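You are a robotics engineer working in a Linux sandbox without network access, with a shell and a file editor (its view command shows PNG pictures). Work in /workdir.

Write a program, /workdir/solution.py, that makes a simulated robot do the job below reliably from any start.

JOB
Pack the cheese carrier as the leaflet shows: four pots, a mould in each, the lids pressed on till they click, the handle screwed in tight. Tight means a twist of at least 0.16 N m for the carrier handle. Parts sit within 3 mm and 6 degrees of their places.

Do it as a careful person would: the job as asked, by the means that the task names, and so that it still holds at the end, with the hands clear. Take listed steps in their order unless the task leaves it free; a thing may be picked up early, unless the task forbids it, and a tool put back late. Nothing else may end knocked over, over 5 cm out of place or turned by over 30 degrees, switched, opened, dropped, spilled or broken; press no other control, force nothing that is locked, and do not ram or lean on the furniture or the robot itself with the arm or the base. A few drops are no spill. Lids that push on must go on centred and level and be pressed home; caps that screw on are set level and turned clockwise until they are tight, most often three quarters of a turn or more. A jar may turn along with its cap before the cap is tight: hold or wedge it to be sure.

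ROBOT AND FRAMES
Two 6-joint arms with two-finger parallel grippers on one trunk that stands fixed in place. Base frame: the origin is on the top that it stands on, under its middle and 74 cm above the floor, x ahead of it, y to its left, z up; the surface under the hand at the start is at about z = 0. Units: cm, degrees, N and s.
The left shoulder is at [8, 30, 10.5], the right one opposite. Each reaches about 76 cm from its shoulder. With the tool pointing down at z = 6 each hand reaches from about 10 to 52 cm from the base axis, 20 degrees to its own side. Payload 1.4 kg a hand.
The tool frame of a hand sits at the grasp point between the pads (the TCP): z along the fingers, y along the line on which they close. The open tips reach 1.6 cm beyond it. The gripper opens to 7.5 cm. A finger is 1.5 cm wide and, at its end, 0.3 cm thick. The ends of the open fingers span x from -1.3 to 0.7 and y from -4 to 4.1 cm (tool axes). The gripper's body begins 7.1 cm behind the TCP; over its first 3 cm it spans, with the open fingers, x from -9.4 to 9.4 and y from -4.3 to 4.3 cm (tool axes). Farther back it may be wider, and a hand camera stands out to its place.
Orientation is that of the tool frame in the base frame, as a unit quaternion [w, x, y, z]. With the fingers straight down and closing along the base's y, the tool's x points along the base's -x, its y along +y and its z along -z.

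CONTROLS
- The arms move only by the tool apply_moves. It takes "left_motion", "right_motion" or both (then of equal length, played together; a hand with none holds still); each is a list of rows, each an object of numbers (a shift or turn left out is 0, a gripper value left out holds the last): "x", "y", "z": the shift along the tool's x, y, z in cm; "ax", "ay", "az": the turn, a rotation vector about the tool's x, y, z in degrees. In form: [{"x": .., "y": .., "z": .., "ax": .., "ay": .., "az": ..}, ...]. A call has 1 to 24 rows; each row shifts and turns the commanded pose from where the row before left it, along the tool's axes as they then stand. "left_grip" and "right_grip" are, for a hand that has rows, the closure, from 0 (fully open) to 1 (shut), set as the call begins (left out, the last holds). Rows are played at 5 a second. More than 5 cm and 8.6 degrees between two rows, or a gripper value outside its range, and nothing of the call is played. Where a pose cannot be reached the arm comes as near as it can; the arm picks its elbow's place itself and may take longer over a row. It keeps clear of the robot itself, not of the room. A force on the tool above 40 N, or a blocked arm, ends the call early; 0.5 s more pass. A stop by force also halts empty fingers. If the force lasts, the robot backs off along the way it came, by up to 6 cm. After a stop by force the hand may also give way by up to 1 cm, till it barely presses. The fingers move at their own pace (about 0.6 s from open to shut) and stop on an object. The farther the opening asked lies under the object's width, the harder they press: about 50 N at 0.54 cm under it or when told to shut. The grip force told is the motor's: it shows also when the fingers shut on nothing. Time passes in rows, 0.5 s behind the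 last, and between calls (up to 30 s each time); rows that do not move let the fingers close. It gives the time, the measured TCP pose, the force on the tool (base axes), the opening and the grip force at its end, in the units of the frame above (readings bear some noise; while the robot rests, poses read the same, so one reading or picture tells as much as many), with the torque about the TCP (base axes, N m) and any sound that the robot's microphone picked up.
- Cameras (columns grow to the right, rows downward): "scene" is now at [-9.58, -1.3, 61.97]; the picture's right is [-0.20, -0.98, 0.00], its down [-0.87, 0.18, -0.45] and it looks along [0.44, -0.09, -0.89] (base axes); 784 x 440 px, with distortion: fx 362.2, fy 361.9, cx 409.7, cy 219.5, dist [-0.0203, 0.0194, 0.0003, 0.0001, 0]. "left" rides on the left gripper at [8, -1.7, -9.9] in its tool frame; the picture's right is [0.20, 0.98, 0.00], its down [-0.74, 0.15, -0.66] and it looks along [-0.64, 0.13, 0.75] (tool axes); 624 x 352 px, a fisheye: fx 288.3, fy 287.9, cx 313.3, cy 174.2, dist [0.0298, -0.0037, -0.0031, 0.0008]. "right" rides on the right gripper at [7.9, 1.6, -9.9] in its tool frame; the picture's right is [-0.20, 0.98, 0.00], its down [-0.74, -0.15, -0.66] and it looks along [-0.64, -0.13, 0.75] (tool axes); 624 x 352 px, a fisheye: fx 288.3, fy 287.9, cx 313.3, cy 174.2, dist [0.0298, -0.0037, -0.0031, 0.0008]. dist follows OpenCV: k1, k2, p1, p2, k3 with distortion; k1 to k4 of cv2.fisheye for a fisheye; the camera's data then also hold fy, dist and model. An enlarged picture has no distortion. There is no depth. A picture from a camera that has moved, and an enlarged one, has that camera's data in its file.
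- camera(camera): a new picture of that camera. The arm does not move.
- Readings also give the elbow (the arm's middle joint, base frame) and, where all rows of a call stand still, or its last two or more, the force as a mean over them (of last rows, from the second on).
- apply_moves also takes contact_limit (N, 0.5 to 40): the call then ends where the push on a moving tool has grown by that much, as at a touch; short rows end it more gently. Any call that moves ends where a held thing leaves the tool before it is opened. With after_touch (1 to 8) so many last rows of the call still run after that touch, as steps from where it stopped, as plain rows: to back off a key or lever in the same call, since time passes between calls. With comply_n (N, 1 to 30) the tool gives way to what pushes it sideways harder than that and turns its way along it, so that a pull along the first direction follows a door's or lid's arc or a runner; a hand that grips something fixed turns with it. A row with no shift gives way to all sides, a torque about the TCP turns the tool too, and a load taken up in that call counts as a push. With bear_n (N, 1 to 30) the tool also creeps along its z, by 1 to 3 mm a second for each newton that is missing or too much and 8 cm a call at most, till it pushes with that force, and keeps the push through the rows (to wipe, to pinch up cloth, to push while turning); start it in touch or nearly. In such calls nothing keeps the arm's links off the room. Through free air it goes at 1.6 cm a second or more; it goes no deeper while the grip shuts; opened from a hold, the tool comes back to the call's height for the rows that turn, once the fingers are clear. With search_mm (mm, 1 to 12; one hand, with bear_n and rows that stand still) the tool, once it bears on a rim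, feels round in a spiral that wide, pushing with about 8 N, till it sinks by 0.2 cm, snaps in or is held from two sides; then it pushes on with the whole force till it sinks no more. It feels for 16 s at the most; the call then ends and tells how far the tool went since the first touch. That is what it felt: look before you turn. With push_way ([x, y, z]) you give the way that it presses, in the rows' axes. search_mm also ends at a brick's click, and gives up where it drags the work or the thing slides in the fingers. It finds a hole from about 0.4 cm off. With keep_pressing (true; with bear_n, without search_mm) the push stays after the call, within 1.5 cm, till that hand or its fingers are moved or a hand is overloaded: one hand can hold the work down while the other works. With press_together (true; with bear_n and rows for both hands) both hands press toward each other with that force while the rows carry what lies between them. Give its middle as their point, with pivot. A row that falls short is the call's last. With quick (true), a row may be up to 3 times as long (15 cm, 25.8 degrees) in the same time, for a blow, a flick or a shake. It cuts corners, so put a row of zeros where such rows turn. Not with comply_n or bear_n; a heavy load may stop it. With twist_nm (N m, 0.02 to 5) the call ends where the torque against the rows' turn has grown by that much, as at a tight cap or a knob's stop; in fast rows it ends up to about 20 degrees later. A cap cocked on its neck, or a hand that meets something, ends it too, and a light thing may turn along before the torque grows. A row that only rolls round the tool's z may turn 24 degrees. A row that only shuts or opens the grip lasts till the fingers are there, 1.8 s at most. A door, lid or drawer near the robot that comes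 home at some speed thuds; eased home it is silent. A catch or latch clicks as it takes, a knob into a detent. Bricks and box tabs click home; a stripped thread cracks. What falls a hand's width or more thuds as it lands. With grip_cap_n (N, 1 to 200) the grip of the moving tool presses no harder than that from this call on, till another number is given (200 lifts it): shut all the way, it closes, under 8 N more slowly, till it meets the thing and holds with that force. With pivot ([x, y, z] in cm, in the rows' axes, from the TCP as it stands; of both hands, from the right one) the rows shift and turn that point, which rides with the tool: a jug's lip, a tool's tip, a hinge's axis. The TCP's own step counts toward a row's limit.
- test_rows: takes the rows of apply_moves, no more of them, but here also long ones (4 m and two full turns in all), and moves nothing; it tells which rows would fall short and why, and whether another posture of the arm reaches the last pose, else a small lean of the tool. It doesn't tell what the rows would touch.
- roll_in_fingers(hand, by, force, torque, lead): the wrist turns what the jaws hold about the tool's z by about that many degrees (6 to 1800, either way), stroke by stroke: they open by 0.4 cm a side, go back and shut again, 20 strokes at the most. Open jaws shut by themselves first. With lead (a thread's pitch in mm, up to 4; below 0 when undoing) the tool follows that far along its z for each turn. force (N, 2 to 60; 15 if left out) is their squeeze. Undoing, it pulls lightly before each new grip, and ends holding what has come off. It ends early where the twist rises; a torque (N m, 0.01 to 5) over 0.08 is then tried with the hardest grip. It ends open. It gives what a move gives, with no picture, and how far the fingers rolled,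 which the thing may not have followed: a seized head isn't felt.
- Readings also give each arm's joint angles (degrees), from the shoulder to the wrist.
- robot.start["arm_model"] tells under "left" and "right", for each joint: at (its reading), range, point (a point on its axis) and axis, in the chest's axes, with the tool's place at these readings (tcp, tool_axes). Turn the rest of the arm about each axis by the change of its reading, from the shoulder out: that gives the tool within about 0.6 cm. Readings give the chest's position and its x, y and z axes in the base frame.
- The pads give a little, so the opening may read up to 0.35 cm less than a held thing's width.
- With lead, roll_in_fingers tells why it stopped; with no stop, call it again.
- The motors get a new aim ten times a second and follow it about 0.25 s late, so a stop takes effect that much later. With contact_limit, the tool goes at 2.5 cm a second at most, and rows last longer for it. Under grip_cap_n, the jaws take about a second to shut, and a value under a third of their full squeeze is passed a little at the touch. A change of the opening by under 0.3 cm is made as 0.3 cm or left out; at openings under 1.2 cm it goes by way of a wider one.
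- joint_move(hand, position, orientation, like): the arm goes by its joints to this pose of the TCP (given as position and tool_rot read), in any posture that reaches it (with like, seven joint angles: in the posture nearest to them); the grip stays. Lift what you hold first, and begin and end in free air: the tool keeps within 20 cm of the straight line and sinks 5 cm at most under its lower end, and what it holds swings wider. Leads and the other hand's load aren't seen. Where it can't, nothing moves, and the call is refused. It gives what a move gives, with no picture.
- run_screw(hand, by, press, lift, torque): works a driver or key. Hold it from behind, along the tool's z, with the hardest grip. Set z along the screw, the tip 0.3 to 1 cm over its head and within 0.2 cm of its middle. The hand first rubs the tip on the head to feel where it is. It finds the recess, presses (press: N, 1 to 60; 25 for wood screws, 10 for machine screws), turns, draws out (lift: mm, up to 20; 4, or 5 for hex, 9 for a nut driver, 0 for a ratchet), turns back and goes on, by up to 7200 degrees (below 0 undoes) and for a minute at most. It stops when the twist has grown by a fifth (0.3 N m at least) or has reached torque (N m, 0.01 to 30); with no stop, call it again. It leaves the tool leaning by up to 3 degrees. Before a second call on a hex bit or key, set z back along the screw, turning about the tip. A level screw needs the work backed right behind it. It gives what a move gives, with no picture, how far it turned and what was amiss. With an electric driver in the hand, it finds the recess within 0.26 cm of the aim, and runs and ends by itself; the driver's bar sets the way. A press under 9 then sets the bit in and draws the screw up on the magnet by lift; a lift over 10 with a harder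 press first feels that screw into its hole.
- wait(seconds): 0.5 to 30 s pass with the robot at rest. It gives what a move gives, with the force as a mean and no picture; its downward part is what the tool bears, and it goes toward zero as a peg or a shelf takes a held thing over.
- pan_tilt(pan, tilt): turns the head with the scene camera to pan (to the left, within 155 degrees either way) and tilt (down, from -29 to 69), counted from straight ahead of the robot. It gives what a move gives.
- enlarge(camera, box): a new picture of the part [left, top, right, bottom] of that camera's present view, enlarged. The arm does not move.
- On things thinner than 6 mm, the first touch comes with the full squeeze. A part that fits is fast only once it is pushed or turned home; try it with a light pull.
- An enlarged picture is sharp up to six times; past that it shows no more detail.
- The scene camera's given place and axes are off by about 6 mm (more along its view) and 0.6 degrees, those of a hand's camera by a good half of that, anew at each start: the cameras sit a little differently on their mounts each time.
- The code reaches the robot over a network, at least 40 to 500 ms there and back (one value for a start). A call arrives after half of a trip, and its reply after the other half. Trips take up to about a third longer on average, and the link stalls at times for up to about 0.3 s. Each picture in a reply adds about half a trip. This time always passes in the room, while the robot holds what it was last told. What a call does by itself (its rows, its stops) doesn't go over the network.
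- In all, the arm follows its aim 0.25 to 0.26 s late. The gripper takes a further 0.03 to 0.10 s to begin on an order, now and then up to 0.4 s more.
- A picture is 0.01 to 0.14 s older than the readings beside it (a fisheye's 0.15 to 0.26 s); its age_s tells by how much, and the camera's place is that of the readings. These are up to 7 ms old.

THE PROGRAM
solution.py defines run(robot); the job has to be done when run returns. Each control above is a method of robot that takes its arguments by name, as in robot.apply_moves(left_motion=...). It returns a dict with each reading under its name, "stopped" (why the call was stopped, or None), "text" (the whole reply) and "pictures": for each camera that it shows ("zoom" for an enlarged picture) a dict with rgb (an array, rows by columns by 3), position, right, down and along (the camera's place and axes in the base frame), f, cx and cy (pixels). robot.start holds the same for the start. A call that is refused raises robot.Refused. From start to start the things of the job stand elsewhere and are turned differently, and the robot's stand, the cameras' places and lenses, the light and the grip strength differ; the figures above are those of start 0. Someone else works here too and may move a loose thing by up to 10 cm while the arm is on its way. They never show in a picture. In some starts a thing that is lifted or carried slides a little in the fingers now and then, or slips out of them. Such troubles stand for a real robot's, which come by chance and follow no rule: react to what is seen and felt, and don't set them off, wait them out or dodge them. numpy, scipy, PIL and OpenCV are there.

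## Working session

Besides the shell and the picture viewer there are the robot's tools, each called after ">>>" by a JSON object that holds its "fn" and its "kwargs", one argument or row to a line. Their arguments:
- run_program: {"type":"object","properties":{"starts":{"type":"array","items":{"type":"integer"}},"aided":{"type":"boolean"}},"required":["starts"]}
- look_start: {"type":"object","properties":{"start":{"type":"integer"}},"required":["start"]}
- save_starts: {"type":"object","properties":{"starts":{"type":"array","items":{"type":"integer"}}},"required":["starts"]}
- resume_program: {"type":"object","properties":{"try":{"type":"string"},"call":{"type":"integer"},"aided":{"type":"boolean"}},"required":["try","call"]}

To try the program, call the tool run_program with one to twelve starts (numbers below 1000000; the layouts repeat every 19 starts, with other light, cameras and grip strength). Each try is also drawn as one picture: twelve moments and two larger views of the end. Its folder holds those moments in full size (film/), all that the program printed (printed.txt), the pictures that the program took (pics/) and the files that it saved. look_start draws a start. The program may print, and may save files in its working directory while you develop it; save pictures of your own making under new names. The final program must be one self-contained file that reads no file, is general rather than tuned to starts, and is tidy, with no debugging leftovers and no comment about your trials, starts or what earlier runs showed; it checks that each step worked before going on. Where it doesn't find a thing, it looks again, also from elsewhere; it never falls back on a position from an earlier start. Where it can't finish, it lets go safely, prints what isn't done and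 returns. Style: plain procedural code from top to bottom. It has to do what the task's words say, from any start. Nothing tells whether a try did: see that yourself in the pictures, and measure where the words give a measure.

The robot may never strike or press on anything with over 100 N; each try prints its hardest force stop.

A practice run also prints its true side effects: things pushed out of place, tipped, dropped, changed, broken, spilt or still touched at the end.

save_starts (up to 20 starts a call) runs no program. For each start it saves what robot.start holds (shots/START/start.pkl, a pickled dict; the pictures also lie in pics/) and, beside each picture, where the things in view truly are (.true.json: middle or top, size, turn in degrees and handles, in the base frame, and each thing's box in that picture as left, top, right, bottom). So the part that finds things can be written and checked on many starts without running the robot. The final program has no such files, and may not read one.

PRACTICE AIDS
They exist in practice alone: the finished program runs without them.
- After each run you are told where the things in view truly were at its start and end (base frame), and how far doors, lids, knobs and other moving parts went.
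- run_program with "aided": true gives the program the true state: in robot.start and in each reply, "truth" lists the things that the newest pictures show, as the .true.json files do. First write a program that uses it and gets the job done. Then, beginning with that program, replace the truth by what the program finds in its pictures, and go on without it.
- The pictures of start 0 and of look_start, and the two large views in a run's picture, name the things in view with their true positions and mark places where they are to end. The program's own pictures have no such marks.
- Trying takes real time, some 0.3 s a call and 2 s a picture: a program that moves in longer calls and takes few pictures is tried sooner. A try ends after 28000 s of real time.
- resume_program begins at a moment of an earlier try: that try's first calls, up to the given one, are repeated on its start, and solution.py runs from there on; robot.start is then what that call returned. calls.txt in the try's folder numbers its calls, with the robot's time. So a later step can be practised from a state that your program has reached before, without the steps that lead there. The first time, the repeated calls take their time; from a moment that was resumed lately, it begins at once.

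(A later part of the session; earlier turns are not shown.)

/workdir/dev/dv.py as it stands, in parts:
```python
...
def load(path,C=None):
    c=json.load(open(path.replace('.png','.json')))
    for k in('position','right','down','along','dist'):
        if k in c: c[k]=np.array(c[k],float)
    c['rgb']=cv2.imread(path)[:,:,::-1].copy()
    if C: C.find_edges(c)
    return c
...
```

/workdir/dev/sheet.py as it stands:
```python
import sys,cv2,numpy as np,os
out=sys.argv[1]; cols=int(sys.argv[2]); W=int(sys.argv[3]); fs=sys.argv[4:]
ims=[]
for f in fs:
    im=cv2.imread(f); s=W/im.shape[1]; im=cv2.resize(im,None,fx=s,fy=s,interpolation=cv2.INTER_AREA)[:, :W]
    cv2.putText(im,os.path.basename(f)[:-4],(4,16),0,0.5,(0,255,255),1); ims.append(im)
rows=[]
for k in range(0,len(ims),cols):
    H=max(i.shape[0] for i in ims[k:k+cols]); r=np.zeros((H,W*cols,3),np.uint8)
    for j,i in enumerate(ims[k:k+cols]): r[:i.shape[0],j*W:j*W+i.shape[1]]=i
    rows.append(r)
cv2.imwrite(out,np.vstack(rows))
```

>>> {"fn": "run_program", "kwargs": {
  "starts": [7]
}}

```text
start 7: the program crashed; ended at 208 s after 168 calls; force stops 0; side effects: none; picture: runs/006_start7/film.png
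truly, at the start (base frame, cm): cheese carrier middle [32.3, 4.0, 1.9], turned -90.0 degrees; cheese pot middle [39.1, 44.1, 3.1], turned -90.0 degrees; cheese mould middle [39.8, -10.9, 3.2], turned -90.0 degrees; cheese pot middle [39.1, 35.7, 3.1], turned -90.0 degrees; cheese mould middle [39.8, -19.3, 3.2], turned -90.0 degrees; cheese pot middle [37.8, 26.9, 3.1], turned -156.0 degrees; cheese mould middle [39.8, -27.7, 3.2], turned -90.0 degrees; cheese pot middle [39.1, 18.9, 3.1], turned -90.0 degrees; cheese mould middle [39.8, -36.1, 3.2], turned -90.0 degrees; cheese lid middle [31.3, -10.9, 1.7], turned -90.0 degrees; cheese lid middle [31.3, -19.3, 1.7], turned -90.0 degrees; cheese lid middle [31.3, -27.7, 1.7], turned -90.0 degrees; cheese lid middle [31.3, -36.1, 1.7], turned -90.0 degrees; carrier handle middle [23.7, -25.1, 2.1], turned -97.0 degrees; steel tray middle [39.1, 31.5, 0.7], turned -90.0 degrees; steel tray middle [31.8, -23.5, 0.7], turned -90.0 degrees
truly, at the end (base frame, cm): cheese carrier middle [32.3, 4.0, 1.9], turned -90.0 degrees; cheese pot middle [27.9, 8.4, 3.9], turned -156.0 degrees; cheese mould middle [36.9, 8.4, 5.2], turned -68.0 degrees; cheese pot middle [36.8, 8.4, 3.9], turned -166.0 degrees; cheese mould middle [28.0, 8.4, 5.2], turned -46.0 degrees; cheese pot middle [27.9, -0.4, 3.9], turned 155.0 degrees; cheese mould middle [36.8, -0.5, 5.2], turned -68.0 degrees; cheese pot middle [36.8, -0.4, 3.9], turned -116.0 degrees; cheese mould middle [37.7, -30.2, 3.2], turned -90.0 degrees; cheese lid middle [31.3, -10.9, 1.7], turned -90.0 degrees; cheese lid middle [31.3, -19.3, 1.7], turned -90.0 degrees; cheese lid middle [31.3, -27.7, 1.7], turned -90.0 degrees; cheese lid middle [31.3, -36.1, 1.7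], turned -90.0 degrees; carrier handle middle [23.9, -25.1, 2.0], turned -11.0 degrees; steel tray middle [31.8, -23.5, 0.7], turned -90.0 degrees; steel tray middle [39.1, 31.5, 0.7], turned -90.0 degrees
1, 0.0] T [-0.02, 0.01, 0.02] w 5.32 16.5  
#158 t=194.3 w=359  right_motion=1 -> [37.28, -1.46, 11.5] F [-2.8, -1.7, -1.7] T [0.02, -0.06, -0.02] w 5.32 16.7  
#159 t=195.1 w=360  right_motion=1 -> [37.3, -1.37, 11.51] F [-0.4, -0.2, -1.7] T [-0.04, 0.03, -0.01] w 5.32 17.1  
#160 t=195.9 w=362  right_motion=1 -> [37.3, -1.37, 11.56] F [0.0, -0.4, -0.2] T [0.04, -0.01, 0.03] w 5.32 17.0  
    mouth error [ 0.    0.04 -0.08]
#161 t=198.2 w=366  right_motion=7 contact_limit=12 -> [37.22, -1.48, 7.83] F [-2.0, -2.0, 1.9] T [-0.02, -0.02, -0.05] w 5.32 16.7  
    seat error [-0.08 -0.07  0.36]
#162 t=199.2 w=368  right_motion=1 right_grip=0.09 grip_cap_n=200 -> [37.27, -1.43, 7.81] F [0.8, 0.9, -0.1] T [-0.05, 0.06, -0.02] w 6.8 0.0  
#163 t=200.6 w=371  right_motion=4 -> [37.37, -1.31, 10.99] F [0.2, -0.3, -0.2] T [0.05, -0.01, -0.03] w 6.8 0.0  
    mount [  7.95   1.67 -10.  ] [-0.64 -0.13  0.75]
    level [ 0.38 -0.12  0.  ] skew [-0.31 -4.06  0.15]
    v164 check [37.43 -1.22  2.61] [-0.03  0.    1.  ] fit 0.96/142; [33.04  3.48 -0.14] [-0. -0.  1.] fit 0.68/643
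    CHECK mould [-0.21 -0.31  0.57] [-1.56  0.01]
SAVED mould1 164
    v166 loose_mould [20.1  -8.38  0.51] [-0.01 -0.    1.  ] fit 0.29/173
    v166 loose_lid [ 30.79 -10.48   0.3 ] [ 0.01 -0.    1.  ] fit 0.85/162; [ 30.8  -18.62   0.31] [ 0.01 -0.01  1.  ] fit 0.85/157; [ 30.81 -26.76   0.33] [ 0.01 -0.    1.  ] fit 0.76/154; [ 47.6  -10.66   0.52] [-0.  0.  1.] fit 0.32/150
    PLAN mould 3 [ 39.27 -34.93  -0.  ] 15 -8.47 51.74
#167 t=207.4 w=385  right_motion=18 right_grip=0.0 -> [39.16, -34.99, 9.55] F [-0.5, 0.5, -1.1] T [0.01, -0.03, -0.02] w 7.5 0.0  
    mount [ 7.95  1.61 -9.98] [-0.64 -0.13  0.75]
    tips [-0.22 -0.17  0.67] 0.86
    v168 sight [ 37.44 -35.76   0.56] [-0.02  0.03  1.  ] fit 0.16/165
Traceback (most recent call last):
  File "solution.py", line 783, in run
    pack("mould")
    ~~~~^^^^^^^^^
  File "solution.py", line 768, in pack
    take(hand, item, take_heading, lean)
    ~~~~^^^^^^^^^^^^^^^^^^^^^^^^^^^^^^^^
  File "solution.py", line 665, in take
    item = sight(hand, item, 2.2)
  File "solution.py", line 656, in sight
    raise Trouble("the " + item["parts"][0][0] + " is not where it was seen")
<run_path>.Trouble: the mould is not where it was seen
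```

```bash
cd /workdir/runs/006_start7; ls | head -100; cat printed.txt | cut -c1-220 | head -230
```

```text
calls.txt
film
film.png
pics
printed.txt
solution.py
state_118.pkl
state_140.pkl
state_164.pkl
state_25.pkl
state_47.pkl
state_71.pkl
state_92.pkl
v002_carrier.jpg
v002_carrier.pkl
v004_loose_pot.jpg
v004_loose_pot.pkl
v006_sight.jpg
v006_sight.pkl
v008_sight.jpg
v008_sight.pkl
v014_seat.jpg
v014_seat.pkl
v017_seat.jpg
v017_seat.pkl
v025_check.jpg
v025_check.pkl
v027_loose_pot.jpg
v027_loose_pot.pkl
v029_sight.jpg
v029_sight.pkl
v031_sight.jpg
v031_sight.pkl
v037_seat.jpg
v037_seat.pkl
v039_seat.jpg
v039_seat.pkl
v047_check.jpg
v047_check.pkl
v049_loose_pot.jpg
v049_loose_pot.pkl
v051_sight.jpg
v051_sight.pkl
v053_sight.jpg
v053_sight.pkl
v059_seat.jpg
v059_seat.pkl
v064_seat.jpg
v064_seat.pkl
v071_check.jpg
v071_check.pkl
v073_loose_pot.jpg
v073_loose_pot.pkl
v075_sight.jpg
v075_sight.pkl
v077_sight.jpg
v077_sight.pkl
v082_seat.jpg
v082_seat.pkl
v084_seat.jpg
v084_seat.pkl
v092_check.jpg
v092_check.pkl
v095_loose_lid.jpg
v095_loose_lid.pkl
v095_loose_mould.jpg
v095_loose_mould.pkl
v097_sight.jpg
v097_sight.pkl
v099_sight.jpg
v099_sight.pkl
v105_below.jpg
v105_below.pkl
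v105_seat.jpg
v105_seat.pkl
v110_below.jpg
v110_below.pkl
v110_seat.jpg
v110_seat.pkl
v118_check.jpg
v118_check.pkl
v120_loose_lid.jpg
v120_loose_lid.pkl
v120_loose_mould.jpg
v120_loose_mould.pkl
v122_sight.jpg
v122_sight.pkl
v124_sight.jpg
v124_sight.pkl
v128_below.jpg
v128_below.pkl
v128_seat.jpg
v128_seat.pkl
v133_below.jpg
v133_below.pkl
v133_seat.jpg
v133_seat.pkl
v140_check.jpg
v140_check.pkl
v142_loose_lid.jpg
    v2 carrier [31.69  4.43 -0.49] [ 0.05 -0.    1.  ] fit 0.73/773
    v4 loose_pot [38.06 19.43 -0.03] [ 0.01 -0.    1.  ] fit 0.88/165; [36.71 27.2   0.03] [ 0.01 -0.    1.  ] fit 0.80/165; [37.81 35.72  0.12] [0.01 0.   1.  ] fit 0.79/166; [33.97 17.91  0.51] [-0.  0.  1.] fit 0.25/1
    PLAN pot 1 [38.06 19.43 -0.03] 15 -18.28 -45.14
#5 t=8.4 w=19  left_motion=6 left_grip=0.0 -> [38.06, 19.52, 9.04] F [1.1, 0.3, -0.6] T [0.0, -0.03, 0.02] w 7.5 0.1  
    mount [ 7.89 -1.72 -9.95] [-0.64  0.14  0.75]
    tips [0.07 0.11 0.39] 0.83
    v6 sight [39.11 19.02  0.83] [ 0.   -0.02  1.  ] fit 0.94/162
    level [-0.96 -0.07  0.  ] skew [ 0.86 -0.37 -0.22]
#7 t=9.9 w=23  left_motion=2 left_grip=0.09 -> [38.79, 18.93, 8.24] F [-0.1, 0.3, 0.1] T [0.0, 0.05, -0.02] w 6.8 0.0  
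    mount [ 7.9  -1.67 -9.99] [-0.64  0.13  0.76]
    v8 sight [39.13 18.86  0.86] [ 0. -0.  1.] fit 0.95/162
    level [-0.11 -0.    0.  ] skew [ 0.96 -0.41 -0.25]
#9 t=12.1 w=29  left_motion=4 contact_limit=14 -> [39.28, 18.72, 5.44] F [3.2, -0.7, 1.4] T [0.02, 0.03, -0.02] w 6.8 0.0  
#10 t=12.9 w=31  left_motion=1 -> [39.18, 18.88, 5.07] F [0.4, 0.0, 0.9] T [-0.01, 0.01, 0.02] w 6.8 0.0  
#11 t=13.8 w=32  left_motion=1 -> [39.06, 18.85, 5.03] F [1.3, 0.4, 0.0] T [0.01, 0.02, 0.0] w 6.8 0.0  
    grasp error [ 0.   -0.02 -0.12] [1.   0.03 4.05]
#12 t=15.6 w=35  left_motion=1 left_grip=1.0 grip_cap_n=20 -> [39.02, 18.98, 5.03] F [2.6, -1.3, 1.4] T [-0.01, 0.04, 0.02] w 5.24 17.4  
#13 t=18.7 w=42  left_motion=12 -> [35.62, 0.05, 8.73] F [-0.8, 0.5, -0.5] T [-0.03, -0.03, 0.02] w 5.24 17.5  
    mount [  7.87  -1.64 -10.  ] [-0.64  0.13  0.76]
    v14 seat [35.65  0.04  4.61] [ 0.01 -0.01  1.  ] fit 0.91/113; [32.54  3.77  0.45] [0.   0.01 1.  ] fit 0.86/393
    level [ 0.56 -0.18  0.  ] skew [ 0.45 -0.13 -0.12]
#15 t=20.4 w=49  left_motion=2 -> [36.85, -0.59, 7.87] F [-1.7, 0.7, -1.2] T [0.05, -0.01, 0.03] w 5.24 18.2  
#16 t=21.2 w=51  left_motion=1 -> [37.09, -0.57, 7.89] F [-3.1, 1.2, -1.0] T [0.02, 0.0, 0.05] w 5.24 17.8  
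    mount [  7.85  -1.67 -10.  ] [-0.64  0.13  0.75]
    v17 seat [37.1  -0.61  3.8 ] [ 0. -0.  1.] fit 0.97/111; [32.63  3.92  0.49] [ 0. -0.  1.] fit 0.82/353
    level [-0.03 -0.11  0.  ] skew [ 0.4  -0.23 -0.11]
    hover error [-0.08 -0.07  0.03] [ 0.15 -0.07]
#18 t=22.7 w=54  left_motion=1 -> [37.32, -0.79, 7.8] F [-0.3, -0.5, -0.3] T [0.05, 0.0, 0.01] w 5.24 17.3  
#19 t=23.6 w=56  left_motion=1 -> [37.31, -0.55, 7.55] F [0.5, -1.4, 1.9] T [0.07, -0.02, 0.04] w 5.24 17.7  
#20 t=24.4 w=57  left_motion=1 -> [37.28, -0.58, 7.55] F [0.3, 0.0, 1.8] T [0.0, -0.03, 0.0] w 5.24 17.1  
#21 t=25.2 w=59  left_motion=1 -> [37.3, -0.57, 7.54] F [-0.4, -0.2, 2.9] T [-0.03, -0.07, -0.02] w 5.24 17.4  
    mouth error [ 0.14 -0.08  0.13]
#22 t=26.7 w=61  left_motion=4 contact_limit=12 -> [36.84, -0.43, 7.13] F [-1.8, 1.3, 8.7] T [0.02, -0.1, 0.02] w 5.24 17.4  
    seat error [-0.32  0.06  1.67]
#23 t=27.7 w=62  left_motion=1 left_grip=0.09 grip_cap_n=200 -> [36.76, -0.21, 5.9] F [1.1, -0.4, 1.4] T [0.07, 0.04, -0.03] w 6.83 0.0  
#24 t=29.1 w=63  left_motion=4 -> [36.72, -0.13, 8.4] F [-0.7, 1.3, -0.7] T [-0.02, 0.0, 0.0] w 6.83 0.0  
    mount [ 7.9  -1.68 -9.96] [-0.64  0.13  0.75]
    level [-0.12  0.08  0.  ] skew [ 0.54 -0.26 -0.14]
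    v25 check [36.9  -0.41  1.85] [ 0. -0.  1.] fit 0.96/131; [32.57  3.9   0.44] [0. 0. 1.] fit 0.80/376
    CHECK pot [-0.2   0.17  0.41] [ 0.07 -0.1 ]
SAVED pot1 25
    v27 loose_pot [37.7  43.84  0.22] [0.01 0.   1.  ] fit 0.88/166; [33.59 41.18  0.48] [ 0. -0.  1.] fit 0.25/166
    PLAN pot 3 [36.71 27.2   0.03] 15 -5.25 -54.09
#28 t=34.2 w=71  left_motion=12 left_grip=0.0 -> [36.75, 27.17, 9.16] F [-0.4, -0.3, -0.1] T [0.01, -0.03, 0.04] w 7.5 0.1  
    mount [ 7.94 -1.69 -9.98] [-0.64  0.13  0.75]
    tips [0.12 0.11 0.4 ] 0.8
    v29 sight [37.79 27.07  0.8 ] [ 0.   -0.01  1.  ] fit 0.91/162
    level [-0.42 -0.07  0.  ] skew [ 0.94 -0.37 -0.24]
#30 t=35.6 w=74  left_motion=2 left_grip=0.09 -> [37.66, 27.0, 8.17] F [2.0, -0.4, 0.1] T [0.0, 0.04, 0.0] w 6.8 0.1  
    mount [ 7.9  -1.64 -9.99] [-0.64  0.14  0.75]
    v31 sight [37.96 26.99  0.81] [-0. -0.  1.] fit 0.93/162
    level [-0.07  0.16  0.  ] skew [ 1.03 -0.22 -0.27]
#32 t=37.8 w=78  left_motion=4 contact_limit=14 -> [37.93, 27.0, 5.39] F [1.3, 0.0, 0.2] T [0.03, -0.02, 0.0] w 6.8 0.1  
#33 t=38.6 w=80  left_motion=1 -> [37.84, 26.96, 4.9] F [1.9, 0.6, 0.4] T [-0.02, 0.05, 0.0] w 6.8 0.1  
#34 t=39.4 w=81  left_motion=1 -> [37.8, 27.03, 4.89] F [-2.3, 0.4, -0.2] T [0.0, 0.0, -0.02] w 6.8 0.1  
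    grasp error [-0.06  0.04 -0.21] [ 0.9  -0.05  3.99]
#35 t=41.3 w=83  left_motion=1 left_grip=1.0 grip_cap_n=20 -> [37.88, 27.07, 4.98] F [-0.9, -0.1, 0.7] T [0.01, -0.02, -0.01] w 5.21 15.9  
#36 t=44.5 w=89  left_motion=13 -> [28.1, -0.38, 9.19] F [-1.0, 0.3, -1.1] T [-0.03, -0.01, 0.0] w 5.21 16.5  
    mount [ 7.85 -1.7  -9.98] [-0.64  0.14  0.76]
    v37 seat [27.99 -0.26  5.06] [ 0.01 -0.02  1.  ] fit 0.97/111; [32.72  3.8   0.4 ] [0.01 0.01 1.  ] fit 0.86/471
    level [ 0.52 -0.5   0.  ] skew [ 0.33 -0.09 -0.09]
#38 t=46.1 w=94  left_motion=1 -> [28.38, -0.75, 7.93] F [1.5, -2.6, -1.2] T [0.04, -0.01, 0.02] w 5.21 16.3  
    mount [ 7.84 -1.68 -9.96] [-0.64  0.13  0.76]
    v39 seat [28.33 -0.7   3.78] [-0.   -0.01  1.  ] fit 0.95/110; [32.82  3.96  0.39] [ 0. -0.  1.] fit 0.81/444
    level [-0.   -0.11  0.  ] skew [ 0.25 -0.16 -0.06]
    hover error [-0.04 -0.13  0.08] [-0.34 -0.29]
#40 t=47.7 w=98  left_motion=1 -> [28.36, -0.64, 7.49] F [-0.1, -0.7, -0.2] T [0.04, -0.02, -0.01] w 5.21 16.5  
#41 t=48.5 w=99  left_motion=1 -> [28.37, -0.59, 7.45] F [-0.7, -0.1, 0.0] T [0.01, -0.02, 0.03] w 5.21 16.3  
#42 t=49.5 w=100  left_motion=1 -> [28.32, -0.48, 7.35] F [0.5, -0.4, -0.2] T [0.02, -0.01, 0.01] w 5.21 16.2  
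#43 t=50.3 w=102  left_motion=1 -> [28.33, -0.48, 7.33] F [-2.3, 1.6, -1.6] T [-0.01, 0.03, -0.01] w 5.21 16.2  
    mouth error [-0.11  0.12 -0.07]
#44 t=51.7 w=108  left_motion=4 contact_limit=12 -> [28.24, -0.43, 6.01] F [-1.6, -0.4, 5.1] T [0.09, -0.01, -0.01] w 5.21 16.4  
    seat error [-0.2   0.17  0.56]
#45 t=53.2 w=111  left_motion=1 left_grip=0.09 grip_cap_n=200 -> [28.15, -0.37, 6.04] F [-0.7, 0.7, 0.1] T [0.0, -0.01, -0.02] w 6.83 0.0  
#46 t=54.6 w=113  left_motion=4 -> [28.69, -0.82, 8.69] F [0.7, 0.6, -0.2] T [0.0, 0.03, -0.01] w 6.83 0.1  
    mount [ 7.87 -1.71 -9.99] [-0.64  0.13  0.75]
    level [0.02 0.1  0.  ] skew [ 0.32 -0.09 -0.08]
    v47 check [28.13 -0.34  1.94] [ 0. -0.  1.] fit 0.96/132; [32.82  3.93  0.54] [-0.  0.  1.] fit 0.81/486
    CHECK pot [-0.23  0.27  0.4 ] [ 0.07 -0.17]
SAVED pot3 47
    v49 loose_pot 
    PLAN pot 0 [37.81 35.72  0.12] 15 40.15 -34.51
#50 t=61.4 w=122  left_motion=20 left_grip=0.0 -> [37.74, 35.59, 9.51] F [-0.9, 0.6, -0.7] T [0.01, 0.02, -0.01] w 7.5 0.2  
    mount [  7.88  -1.6  -10.  ] [-0.64  0.13  0.76]
    tips [0.07 0.21 0.39] 0.82
    v51 sight [38.9  35.95  0.82] [ 0.01 -0.02  1.  ] fit 0.97/162
    level [-1.05 -0.68  0.  ] skew [ 1.52  0.06 -0.41]
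#52 t=62.8 w=125  left_motion=2 left_grip=0.09 -> [38.71, 35.78, 7.97] F [-1.7, 0.5, -0.7] T [-0.02, 0.01, -0.05] w 6.8 0.0  
    mount [ 7.92 -1.65 -9.98] [-0.64  0.13  0.76]
    v53 sight [39.02 35.56  0.85] [0. 0. 1.] fit 0.96/163
    level [ 0.23 -0.22  0.  ] skew [ 1.49 -0.26 -0.4 ]
#54 t=64.9 w=129  left_motion=4 contact_limit=14 -> [39.32, 35.68, 5.54] F [-0.1, -0.9, -0.2] T [0.01, 0.01, 0.01] w 6.8 0.1  
#55 t=65.7 w=129  left_motion=1 -> [38.99, 35.54, 4.97] F [0.6, -0.1, -0.2] T [0.03, -0.01, 0.0] w 6.8 0.0  
#56 t=66.5 w=130  left_motion=1 -> [38.99, 35.51, 4.96] F [-0.7, -0.1, 0.0] T [0.02, 0.02, 0.02] w 6.8 0.1  
    grasp error [-0.   -0.03 -0.18] [0.97 0.02 3.99]
#57 t=68.5 w=133  left_motion=1 left_grip=1.0 grip_cap_n=20 -> [38.99, 35.53, 4.96] F [0.2, 1.0, 0.4] T [-0.01, -0.01, 0.01] w 5.18 17.0  
#58 t=72.8 w=138  left_motion=18 -> [37.14, 8.62, 9.24] F [-1.3, 0.3, -1.6] T [-0.02, 0.01, -0.02] w 5.18 16.7  
    mount [ 7.88 -1.67 -9.98] [-0.64  0.13  0.75]
    v59 seat [37.19  8.56  5.11] [0. 0. 1.] fit 0.95/112; [32.5   3.58  0.45] [0.01 0.01 1.  ] fit 0.75/554
    level [ 0.69 -0.56  0.  ] skew [ 0.63 -0.33 -0.18]
#60 t=74.6 w=143  left_motion=2 -> [37.07, 8.26, 7.96] F [0.5, -0.3, -0.9] T [0.06, 0.02, 0.01] w 5.18 17.1  
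#61 t=75.4 w=144  left_motion=1 -> [37.0, 8.15, 7.73] F [-0.5, 0.9, -0.4] T [0.02, 0.02, -0.01] w 5.18 17.4  
#62 t=76.2 w=145  left_motion=1 -> [36.94, 8.26, 7.5] F [1.6, -1.2, -0.9] T [0.02, -0.01, -0.01] w 5.18 16.6  
#63 t=77.0 w=146  left_motion=1 -> [36.89, 8.28, 7.56] F [-0.6, 0.1, -0.1] T [0.01, -0.01, -0.04] w 5.18 17.2  
    mount [ 7.9  -1.66 -9.98] [-0.64  0.13  0.75]
    v64 seat [36.89  8.27  3.44] [ 0.01 -0.    1.  ] fit 0.95/112; [32.63  3.75  0.4 ] [-0.  0.  1.] fit 0.74/496
    level [0.05 0.26 0.  ] skew [ 0.73 -0.09 -0.2 ]
    hover error [-0.2  -0.01 -0.28] [ 0.69 -0.32]
#65 t=78.6 w=150  left_motion=1 -> [37.17, 8.18, 7.58] F [1.0, -0.3, -0.5] T [0.0, -0.03, -0.03] w 5.18 17.0  
#66 t=79.4 w=153  left_motion=1 -> [37.03, 8.24, 7.48] F [0.3, 0.0, 0.8] T [0.02, 0.04, -0.02] w 5.18 16.4  
#67 t=80.2 w=154  left_motion=1 -> [37.06, 8.32, 7.44] F [-0.7, 0.0, -0.5] T [-0.01, -0.03, -0.01] w 5.18 16.9  
    mouth error [0.02 0.   0.05]
#68 t=81.9 w=156  left_motion=4 contact_limit=12 -> [36.59, 8.64, 7.17] F [-0.5, 0.2, 0.1] T [0.02, 0.07, 0.0] w 5.18 16.1 STOP stopped in row 4 (left hand): the force on the tool changed by as much as was asked; the com
    seat error [-0.45  0.32  1.73]
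#69 t=82.9 w=157  left_motion=1 left_grip=0.09 grip_cap_n=200 -> [36.64, 8.56, 7.06] F [-1.1, 1.3, -0.8] T [0.01, 0.01, 0.02] w 6.78 0.1  
#70 t=84.3 w=158  left_motion=4 -> [36.91, 8.45, 10.13] F [-0.7, -0.2, -1.0] T [-0.02, -0.04, -0.02] w 6.78 0.0  
    mount [  7.9   -1.69 -10.  ] [-0.64  0.13  0.75]
    level [-0.08 -0.04  0.  ] skew [ 0.77 -0.16 -0.21]
    v71 check [36.82  8.36  1.8 ] [ 0.01 -0.    1.  ] fit 0.99/132; [32.62  3.8   0.38] [ 0. -0.  1.] fit 0.74/523
    CHECK pot [-0.27  0.03  0.42] [ 0.29 -0.01]
SAVED pot0 71
    v73 loose_pot 
    PLAN pot 2 [37.7  43.84  0.22] 15 23.55 -44.63
#74 t=90.8 w=167  left_motion=18 left_grip=0.0 -> [37.7, 43.69, 9.64] F [0.1, -0.6, -0.1] T [0.01, 0.01, 0.01] w 7.48 0.1  
    mount [  7.93  -1.68 -10.  ] [-0.64  0.13  0.75]
    tips [0.1  0.13 0.44] 0.86
    v75 sight [38.83 44.16  0.9 ] [ 0.02 -0.01  1.  ] fit 0.95/162
    level [-0.46 -0.92  0.  ] skew [ 1.53 -0.82 -0.42]
#76 t=92.2 w=171  left_motion=2 left_grip=0.09 -> [38.8, 44.09, 8.19] F [-0.4, -0.4, -0.6] T [-0.05, 0.0, -0.01] w 6.78 0.1  
    mount [  7.93  -1.66 -10.  ] [-0.64  0.14  0.76]
    v77 sight [39.05 43.99  0.87] [-0. -0.  1.] fit 0.92/162
    level [-0.12  0.06  0.  ] skew [ 1.61 -0.72 -0.44]
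#78 t=94.4 w=175  left_motion=4 contact_limit=14 -> [39.11, 44.1, 5.54] F [1.8, 0.7, 1.0] T [-0.02, 0.05, 0.0] w 6.78 0.0  
#79 t=95.2 w=176  left_motion=1 -> [38.95, 43.92, 5.11] F [0.7, 0.6, 0.3] T [-0.01, -0.01, -0.02] w 6.78 0.0  
    grasp error [-0.02 -0.03 -0.05] [ 0.99 -0.    4.12]
#80 t=97.0 w=178  left_motion=1 left_grip=1.0 grip_cap_n=20 -> [38.93, 43.94, 4.99] F [0.5, 0.4, 0.5] T [-0.01, -0.01, 0.0] w 5.29 16.1  
#81 t=101.2 w=184  left_motion=18 -> [27.97, 8.29, 9.29] F [0.0, 1.7, -2.3] T [0.03, 0.05, 0.01] w 5.29 17.0  
    mount [ 7.9  -1.72 -9.98] [-0.64  0.13  0.75]
    v82 seat [27.95  8.2   5.2 ] [0.01 0.   1.  ] fit 0.99/114; [32.76  3.53  0.46] [0.   0.02 1.  ] fit 0.82/500
    level [ 1.33 -0.18  0.  ] skew [ 0.57  0.08 -0.16]
#83 t=103.0 w=189  left_motion=2 -> [28.23, 8.26, 7.77] F [-0.4, -0.1, -0.9] T [0.02, 0.02, -0.01] w 5.29 17.2  
    mount [  7.87  -1.65 -10.04] [-0.64  0.13  0.75]
    v84 seat [28.27  8.24  3.73] [ 0. -0.  1.] fit 0.98/115; [32.94  3.84  0.42] [-0.  0.  1.] fit 0.80/501
    level [0.21 0.02 0.  ] skew [ 0.44  0.24 -0.12]
    hover error [-0.14 -0.07  0.03] [ 0.23 -0.48]
#85 t=104.5 w=193  left_motion=1 -> [28.39, 8.39, 7.42] F [-0.4, -1.1, 2.9] T [0.01, -0.03, 0.0] w 5.29 17.8  
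#86 t=105.4 w=195  left_motion=1 -> [28.39, 8.4, 7.41] F [-1.2, 0.4, 3.8] T [0.04, -0.03, 0.01] w 5.29 17.9  
#87 t=106.2 w=196  left_motion=1 -> [28.39, 8.4, 7.42] F [0.3, -0.4, 3.5] T [0.08, -0.07, 0.03] w 5.29 16.9  
#88 t=107.0 w=197  left_motion=1 -> [28.39, 8.39, 7.41] F [1.2, -0.1, 4.4] T [0.05, -0.08, 0.04] w 5.29 16.9  
    mouth error [0.03 0.03 0.12]
#89 t=108.8 w=200  left_motion=4 contact_limit=12 -> [27.37, 9.03, 6.62] F [-0.9, -0.1, -0.4] T [0.03, 0.06, -0.01] w 5.24 16.6 STOP stopped in row 4 (left hand): the force on the tool changed by as much as was asked; th
    seat error [-0.99  0.67  1.28]
#90 t=109.8 w=202  left_motion=1 left_grip=0.09 grip_cap_n=200 -> [27.4, 9.02, 6.48] F [-0.8, 1.6, -0.3] T [0.03, 0.04, -0.01] w 6.75 0.0  
#91 t=111.2 w=204  left_motion=4 -> [27.61, 8.86, 9.82] F [0.0, -0.4, -0.9] T [-0.02, 0.0, 0.0] w 6.75 0.1  
    mount [ 7.91 -1.72 -9.98] [-0.64  0.13  0.75]
    level [-0.37 -0.36  0.  ] skew [ 0.45 -0.27 -0.13]
    v92 check [28.03  8.41  1.82] [ 0. -0.  1.] fit 0.98/132; [32.86  3.78  0.36] [-0. -0.  1.] fit 0.79/740
    CHECK pot [-0.31  0.15  0.46] [ 0.09 -0.11]
SAVED pot2 92
#93 t=116.1 w=210  left_motion=17 -> [24.02, 40.42, 15.96] F [-0.9, -0.2, -0.1] T [0.04, -0.01, 0.0] w 6.75 0.0  
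    v95 loose_mould [ 39.29 -10.45  -0.02] [-0. -0.  1.] fit 0.90/183; [ 39.24 -18.64   0.01] [ 0. -0.  1.] fit 0.88/183; [ 39.25 -26.79   0.02] [ 0.   -0.01  1.  ] fit 0.85/182; [ 39.27 -34.93  -0.  ] [ 0. -0.  1.] fit 
    v95 loose_lid [ 30.78 -18.62   0.32] [ 0.01 -0.01  1.  ] fit 0.87/157; [ 30.79 -10.48   0.32] [ 0. -0.  1.] fit 0.84/162; [ 30.82 -26.77   0.33] [ 0.01 -0.    1.  ] fit 0.75/154; [ 30.83 -34.84   0.33] [ 0.01 -0.01  
    PLAN mould 0 [ 39.29 -10.45  -0.02] 25 30.38 52.52
#96 t=121.1 w=217  right_motion=10 right_grip=0.0 -> [38.92, -10.65, 9.2] F [0.6, -0.3, 0.1] T [-0.01, -0.04, 0.03] w 7.5 0.1  
    mount [ 7.92  1.65 -9.99] [-0.64 -0.13  0.76]
    tips [-0.26 -0.13  0.72] 0.75
    v97 sight [ 39.72 -11.78   0.34] [0.03 0.05 1.  ] fit 0.86/180
    level [ 2.68 -1.46  0.  ] skew [-1.44 -2.61  0.65]
#98 t=122.5 w=220  right_motion=2 right_grip=0.09 -> [39.37, -11.39, 7.84] F [-0.1, -0.3, -0.1] T [0.03, 0.02, -0.02] w 6.8 0.2  
    mount [ 7.96  1.65 -9.99] [-0.64 -0.13  0.75]
    v99 sight [ 39.99 -11.56   0.38] [0. 0. 1.] fit 0.93/181
    level [ 0.21 -0.24  0.  ] skew [-1.49 -2.93  0.68]
#100 t=124.3 w=224  right_motion=3 contact_limit=14 -> [40.0, -11.8, 6.19] F [2.1, 0.8, 0.9] T [-0.02, 0.02, -0.02] w 6.8 0.2  
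#101 t=125.2 w=225  right_motion=1 -> [39.85, -11.81, 5.93] F [0.6, -1.0, -0.2] T [-0.01, 0.01, 0.02] w 6.8 0.0  
#102 t=126.0 w=226  right_motion=1 -> [39.68, -11.73, 5.73] F [-1.4, 0.0, 0.6] T [-0.01, 0.0, 0.01] w 6.8 0.0  
    grasp error [-0.03 -0.02 -0.18] [1.88 0.01 5.03]
#103 t=128.0 w=228  right_motion=1 right_grip=1.0 grip_cap_n=20 -> [39.65, -11.7, 5.68] F [-0.1, -0.8, -0.2] T [0.0, 0.0, 0.02] w 5.35 17.2  
#104 t=131.3 w=233  right_motion=13 -> [35.38, 8.54, 13.41] F [-0.9, -0.6, -0.9] T [-0.02, -0.01, -0.03] w 5.35 17.0  
    mount [  7.91   1.62 -10.  ] [-0.64 -0.13  0.76]
    v105 seat [35.6   8.83  8.11] [0.01 0.   1.  ] fit 0.92/142; [33.12  3.37 -0.09] [0.02 0.   1.  ] fit 0.62/494
    level [ 0.12 -0.97  0.  ] skew [-0.84 -3.62  0.41]
    v105 below [37.55  7.69  1.27] [-0.01 -0.    1.  ] fit 0.92/91
    below off [-0.19 -0.31  0.4 ]
#106 t=133.4 w=239  right_motion=2 -> [37.24, 7.42, 12.52] F [2.0, 2.6, 0.7] T [-0.03, 0.02, 0.0] w 5.35 16.8  
#107 t=134.2 w=241  right_motion=1 -> [37.37, 7.33, 11.97] F [0.2, 0.1, 0.3] T [0.0, 0.05, -0.02] w 5.35 16.7  
#108 t=135.2 w=242  right_motion=1 -> [37.38, 7.38, 11.7] F [-0.3, -1.0, -1.2] T [0.05, 0.02, -0.04] w 5.35 17.1  
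#109 t=136.0 w=243  right_motion=1 -> [37.25, 7.42, 12.23] F [-1.2, -1.5, -2.7] T [0.0, 0.0, 0.02] w 5.35 16.8  
    mount [ 7.91  1.66 -9.99] [-0.64 -0.13  0.75]
    v110 seat [37.49  7.74  6.95] [ 0. -0.  1.] fit 0.93/141; [33.28  3.47 -0.22] [ 0.01 -0.02  1.  ] fit 0.66/480
    level [-1.11 -0.35  0.  ] skew [ 0.04 -2.94  0.04]
    v110 below [37.52  7.55  1.22] [-0.  0.  1.] fit 0.85/89
    below off [-0.22 -0.29  0.38]
    hover error [-0.    0.09  0.02] [-0.18  1.01]
#111 t=137.7 w=248  right_motion=1 -> [37.2, 7.25, 12.0] F [-1.8, -0.8, -1.6] T [-0.09, 0.02, 0.01] w 5.35 17.0  
#112 t=138.5 w=249  right_motion=1 -> [37.29, 7.18, 11.96] F [0.5, 1.1, 0.2] T [0.01, 0.01, -0.01] w 5.35 17.3  
#113 t=139.3 w=252  right_motion=1 -> [37.29, 7.16, 12.03] F [1.4, 3.7, 1.3] T [-0.06, 0.03, 0.0] w 5.35 16.7  
#114 t=140.2 w=253  right_motion=1 -> [37.3, 7.26, 11.8] F [-0.3, 0.9, -0.3] T [-0.01, 0.02, 0.05] w 5.35 17.2  
    mouth error [0.03 0.03 0.05]
#115 t=142.5 w=257  right_motion=8 contact_limit=12 -> [37.31, 7.25, 7.83] F [0.9, 1.2, 4.9] T [-0.09, -0.03, 0.01] w 5.35 16.3  
    seat error [0.04 0.02 0.25]
#116 t=143.7 w=259  right_motion=1 right_grip=0.09 grip_cap_n=200 -> [37.28, 7.27, 7.85] F [0.3, -0.2, 0.4] T [0.07, 0.0, 0.01] w 6.83 0.1  
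#117 t=145.1 w=260  right_motion=4 -> [37.42, 7.38, 11.29] F [-3.4, -3.2, -1.8] T [0.01, -0.03, -0.02] w 6.83 0.1  
    mount [ 7.92  1.7  -9.99] [-0.64 -0.13  0.75]
    level [ 0.23 -0.1   0.  ] skew [-0.01 -3.19  0.06]
    v118 check [37.53  7.56  2.51] [-0.02  0.01  1.  ] fit 0.99/143; [33.32  3.26 -0.25] [0. 0. 1.] fit 0.70/408
    CHECK mould [-0.19 -0.3   0.59] [-1.09  0.52]
SAVED mould0 118
    v120 loose_mould [20.05 -8.45  0.49] [-0.01  0.    1.  ] fit 0.27/172; [ 20.19 -34.03   0.43] [-0.    0.01  1.  ] fit 0.26/181
    v120 loose_lid [ 30.79 -10.48   0.3 ] [ 0.01 -0.    1.  ] fit 0.85/162; [ 30.66 -18.56   0.46] [0. 0. 1.] fit 0.66/165; [ 47.59 -10.66   0.51] [0. 0. 1.] fit 0.31/150; [47.74 -6.51  0.54] [-0. -0.  1.] fit 0.27/151
    PLAN mould 2 [ 39.24 -18.64   0.01] 20 18.84 58.82
#121 t=150.1 w=270  right_motion=10 right_grip=0.0 -> [38.9, -18.79, 9.12] F [-0.7, 0.0, 0.3] T [0.0, -0.01, -0.02] w 7.5 0.2  
    mount [  7.96   1.66 -10.03] [-0.64 -0.13  0.76]
    tips [-0.23 -0.12  0.7 ] 0.82
    v122 sight [ 39.96 -19.85   0.54] [-0.01  0.02  1.  ] fit 0.91/179
    level [1.41 0.86 0.  ] skew [-1.55 -2.82  0.56]
#123 t=151.5 w=273  right_motion=2 right_grip=0.09 -> [39.54, -19.53, 8.29] F [-0.7, 0.4, -0.6] T [0.01, 0.03, 0.0] w 6.8 0.0  
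    mount [ 7.95  1.63 -9.98] [-0.64 -0.13  0.75]
    v124 sight [ 39.85 -19.77   0.5 ] [0. 0. 1.] fit 0.95/177
    level [ 0.06 -0.19  0.  ] skew [-1.54 -3.03  0.56]
#125 t=153.4 w=277  right_motion=3 contact_limit=14 -> [39.67, -19.9, 6.05] F [0.1, -0.7, 0.9] T [-0.04, 0.04, 0.03] w 6.8 0.1  
    grasp error [ 0.06 -0.05 -0.01] [1.7  0.08 5.29]
#126 t=155.2 w=280  right_motion=1 right_grip=1.0 grip_cap_n=20 -> [39.65, -19.97, 5.94] F [0.9, 0.5, 1.2] T [0.04, -0.03, -0.01] w 5.29 16.2  
#127 t=158.5 w=286  right_motion=13 -> [28.66, 7.19, 13.28] F [-1.8, -2.7, -2.1] T [0.02, -0.04, -0.01] w 5.24 17.0  
    mount [ 7.91  1.61 -9.94] [-0.64 -0.13  0.75]
    v128 seat [28.78  7.38  7.8 ] [0.02 0.02 1.  ] fit 0.92/144; [33.48  3.4  -0.03] [0.01 0.02 1.  ] fit 0.68/751
    level [ 1.13 -0.43  0.  ] skew [-1.75 -4.21  0.64]
    v128 below [28.79  7.71  1.23] [ 0.01 -0.    1.  ] fit 0.88/88
    below off [-0.19 -0.36  0.3 ]
#129 t=160.3 w=291  right_motion=1 -> [28.62, 7.47, 12.54] F [1.9, 2.7, 1.4] T [-0.07, 0.06, 0.0] w 5.24 17.2  
#130 t=161.2 w=293  right_motion=1 -> [28.53, 7.38, 12.14] F [2.7, 3.6, 0.2] T [-0.04, 0.06, 0.05] w 5.24 17.4  
```

View /workdir/runs/006_start7/film.png

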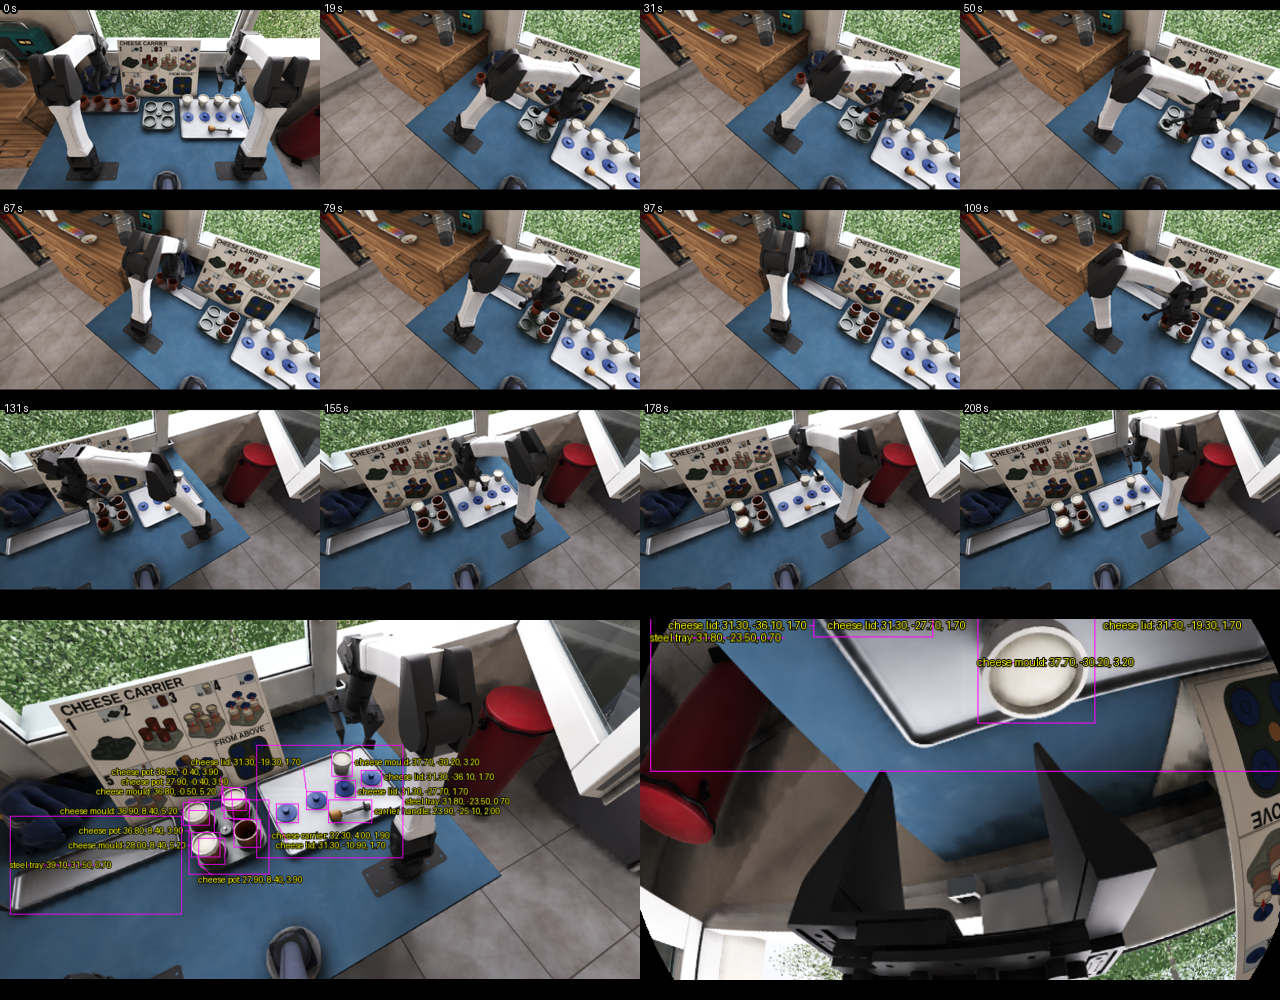

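```bash
cd /workdir/runs/006_start7; python ../../dev/sheet.py /tmp/s.jpg 3 624 v017_seat.jpg v025_check.jpg v084_seat.jpg v110_seat.jpg v118_check.jpg v168_sight.jpg; cat ../../dev/dims.py; cat ../../dev/dv.py; python - <<E
import json
d=json.load(open('/workdir/shots/7/pics/000_scene.true.json'))
print(json.dumps(d)[:2500])
E
```

```text
import core as C
from dv import *
from scipy.optimize import minimize
def cost(v,it,tau=1.2):
    P,W=C.outline(v,it,spacing=0.15); w=P@it['R'].T+it['p']
    px,a=C.edge_normals(v,w,W@it['R'].T); seen=C.in_view(v,px)[2]
    d,n=v['tree'].query(np.c_[px,6*np.cos(2*a),6*np.sin(2*a)])
    e=((v['edges'][n]-px)*np.c_[np.cos(a),np.sin(a)]).sum(1)
    return (seen*(d<5)/(1+(e/tau)**2)).sum()/seen.sum()
def fitdims(name,make,x0,cases,rounds=3,span=0.2):
    x=np.array(x0,float); C.SHAPES.update(make(x))
    its=[(v,C.locate(v,it)) for v,it in cases]
    for r in range(rounds):
        for k in range(len(x)):
            best=[]
            for d in np.linspace(-span,span,9)/(1+1.5*r):
                y=x.copy(); y[k]+=d; C.SHAPES.update(make(y))
                best.append((np.mean([cost(v,C.refine(v,it,reaches=(3,2,1.2,1.2))) for v,it in its]),y[k]))
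            x[k]=max(best)[1]; C.SHAPES.update(make(x)); its=[(v,C.refine(v,it)) for v,it in its]
        print(name,np.round(x,3).tolist(),[round(cost(v,it),2) for v,it in its])
    for v,it in its: print('   ',it['p'],tilt(it))
    return its
def crop(v,it,size=420):
    P,_=C.outline(v,it); px=C.project(v,P@it['R'].T+it['p']); lo,hi=px.min(0),px.max(0); h=(hi-lo).max()/2+12; m=(lo+hi)/2; s=size/(2*h)
    im=show(C,v,[it],s); im=cv2.copyMakeBorder(im,size,size,size,size,0); a=(m*s+size/2).astype(int)
    return im[a[1]:a[1]+size,a[0]:a[0]+size]
if __name__=='__main__':
    D='../runs/005_start7/pics/'; L=lambda f,D=D: load(D+f+'_zoom.png',C); out=[]
    def pot(x): return {'pot':{'rims':[(5,2.675),(5,x[0]),(x[1],x[2])],'walls':[(x[1],x[2],5,2.675)]}}
    v4=L('032','../runs/004_start16/pics/'); v3=L('008','../runs/003_start16/pics/')
    out+=fitdims('pot',pot,[2.4,0.15,2.5],[(L('030'),C.thing('pot',[37.8,26.9,.6])),(v4,C.thing('pot',[39.1,18.9,.6])),(v3,C.thing('pot',[40,18.9,.6])),(v3,C.thing('pot',[40,27.3,.6]))])
    def mo(x): return {'mould':{'rims':[(5.2,2.675),(5.2,x[0]),(x[1],x[2]),(x[5],x[3])],'walls':[(x[1],x[2],5.2,2.675),(x[5],x[3],x[1],x[4])]}}
    out+=fitdims('mould',mo,[2.4,3.9,2.675,2.1,2.25,0.15],[(L('014'),C.thing('mould',[39.8,-19.3,.6])),(L('011'),C.thing('mould',[40,-20,0])),(L('002'),C.thing('mould',[39.8,-19.3,.6])),(L('004'),C.thing('mould',[40,-28.3,0]))])
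    def lid(x): return {'lid':{'rims':[(x[0],x[1]),(x[2],2.75),(2.2,x[3]),(x[0],x[4]),(x[5],x[6])],'walls':[(x[2],2.75,x[0],x[1]),(x[0],x[4],x[5],x[4]),(x[5],x[6],2.2,x[3])]}}
    out+=fitdims('lid',lid,[0.7,2.7,0.45,0.78,0.75,1.9,0.9],[(L('011'),C.thing('lid',[31.3,-19.3,.6])),(L('019'),C.thing('lid',[31.3,-19.3,.6])),(L('002'),C.thing('lid',[31.3,-19.3,.6])),(L('007'),C.thing('lid',[31.5,-28,0]))])
    def h(x): return {'handle':{'rims':[(x[0],x[1]),(x[2],x[1]),(x[7],x[8]),(x[5],1.47)],'walls':[(x[0],x[1],x[2],x[1]),(x[2],x[1],x[3],x[4]),(x[3],x[4],x[6],x[4]),(x[6],x[9],x[5],1.47),(x[5],1.47,x[10],1.47),(x[10],1.47,x[7],x[8])]}}
    R=C.turn([0,0,83])@C.turn([0,89,0]); p=np.array([23.7,-25.1,2.1])-5.25*R[:,2]
    out+=fitdims('handle',h,[0.0,1.4,1.0,1.6,0.58,8.3,7.6,10.5,1.25,0.7,10.2],[(L('001'),C.thing('handle',p,R)),(L('007'),C.thing('handle',p,R)),(L('019'),C.thing('handle',p,R)),(L('003'),C.thing('handle',p+[0,-1,-.5],R))])
    ims=[crop(v,it) for v,it in out]
    cv2.imwrite('../pics/a.png',np.vstack([np.hstack(ims[k:k+4]) for k in range(0,16,4)]))
import json,sys
import numpy as np, cv2
np.set_printoptions(precision=2,suppress=True,linewidth=200)
def load(path,C=None):
    c=json.load(open(path.replace('.png','.json')))
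    for k in('position','right','down','along','dist'):
        if k in c: c[k]=np.array(c[k],float)
    c['rgb']=cv2.imread(path)[:,:,::-1].copy()
    if C: C.find_edges(c)
    return c
def show(C,view,items,scale=2,edges=False,others=()):
    im=view['rgb'].copy()
    if 'clear' in view: im[~view['clear']]=im[~view['clear']]//2+np.array([0,60,0],np.uint8)
    im=cv2.resize(im,None,fx=scale,fy=scale,interpolation=cv2.INTER_CUBIC)
    if edges:
        for u,v in (view['edges']+.5)*scale-.5: im[min(int(round(v)),im.shape[0]-1),min(int(round(u)),im.shape[1]-1)]=(0,255,0)
    cols=[(255,255,0),(255,0,255),(0,255,255),(255,128,0)]
    for i,it in enumerate(items):
        P,_=C.outline(view,it,[o for o in list(items)+list(others) if o is not it])
        for u,v in (C.project(view,P@it['R'].T+it['p'])+.5)*scale-.5:
            if abs(u)<1e4 and abs(v)<1e4: cv2.circle(im,(int(round(u)),int(round(v))),1,cols[i%4],-1)
    return im[:,:,::-1].copy()
def tilt(it): return np.degrees(np.arcsin(it['R'][:2,2]))
{"time_s": 0.0, "things": [{"name": "cheese carrier", "centre": [32.3, 4.0, 1.9], "size": [16.4, 16.4, 3.8], "yaw": -90.0, "tilt": 0, "foot_top_z": [0.0, 3.8], "box": [348, 224, 430, 295]}, {"name": "cheese pot", "centre": [39.1, 44.1, 3.1], "size": [5.4, 5.3, 5.0], "yaw": -90.0, "tilt": 0, "foot_top_z": [0.6, 5.6], "box": [196, 209, 222, 241]}, {"name": "cheese mould", "centre": [39.8, -10.9, 3.2], "size": [5.4, 5.3, 5.2], "yaw": -90.0, "tilt": 0, "foot_top_z": [0.6, 5.8], "box": [447, 206, 472, 238]}, {"name": "cheese pot", "centre": [39.1, 35.7, 3.1], "size": [5.4, 5.3, 5.0], "yaw": -90.0, "tilt": 0, "foot_top_z": [0.6, 5.6], "box": [226, 209, 259, 241]}, {"name": "cheese mould", "centre": [39.8, -19.3, 3.2], "size": [5.4, 5.3, 5.2], "yaw": -90.0, "tilt": 0, "foot_top_z":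 [0.6, 5.8], "box": [485, 206, 512, 238]}, {"name": "cheese pot", "centre": [37.8, 26.9, 3.1], "size": [5.4, 5.3, 5.0], "yaw": -156.0, "tilt": 0, "foot_top_z": [0.6, 5.6], "box": [267, 214, 298, 246]}, {"name": "cheese mould", "centre": [39.8, -27.7, 3.2], "size": [5.4, 5.3, 5.2], "yaw": -90.0, "tilt": 0, "foot_top_z": [0.6, 5.8], "box": [523, 206, 552, 238]}, {"name": "cheese pot", "centre": [39.1, 18.9, 3.1], "size": [5.4, 5.3, 5.0], "yaw": -90.0, "tilt": 0, "foot_top_z": [0.6, 5.6], "box": [306, 209, 334, 241]}, {"name": "cheese mould", "centre": [39.8, -36.1, 3.2], "size": [5.4, 5.3, 5.2], "yaw": -90.0, "tilt": 0, "foot_top_z": [0.6, 5.8], "box": [559, 206, 591, 238]}, {"name": "cheese lid", "centre": [31.3, -10.9, 1.7], "size": [5.5, 5.5, 2.2], "yaw": -90.0, "tilt": 0, "foot_top_z": [0.6, 2.8], "box": [447, 250, 474, 273]}, {"name": "cheese lid", "centre": [31.3, -19.3, 1.7], "size": [5.5, 5.5, 2.2], "yaw": -90.0, "tilt": 0, "foot_top_z": [0.6, 2.8], "box": [487, 250, 515, 273]}, {"name": "cheese lid", "centre": [31.3, -27.7, 1.7], "size": [5.5, 5.5, 2.2], "yaw": -90.0, "tilt": 0, "foot_top_z": [0.6, 2.8], "box": [527, 250, 555, 273]}, {"name": "cheese lid", "centre": [31.3, -36.1, 1.7], "size": [5.5, 5.5, 2.2], "yaw": -90.0, "tilt": 0, "foot_top_z": [0.6, 2.8], "box": [567, 250, 595, 274]}, {"name": "carrier handle", "centre": [23.7, -25.1, 2.1], "size": [3.0, 3.0, 10.5], "yaw": -97.0, "tilt": 89, "foot_top_z": [0.5, 3.6], "box": [510, 282, 569, 303]}, {"name": "steel tray", "centre": [39.1, 31.5, 0.7], "size": [33.5, 10.0, 1.4], "yaw": -90.0, "tilt": 0, "foot_top_z": [0.0, 1.4], "box": [196, 214, 344, 252]}, {"name": "steel tray", "centre": [31.8, -23.5, 0.7], "size": [33.5, 24.5
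```

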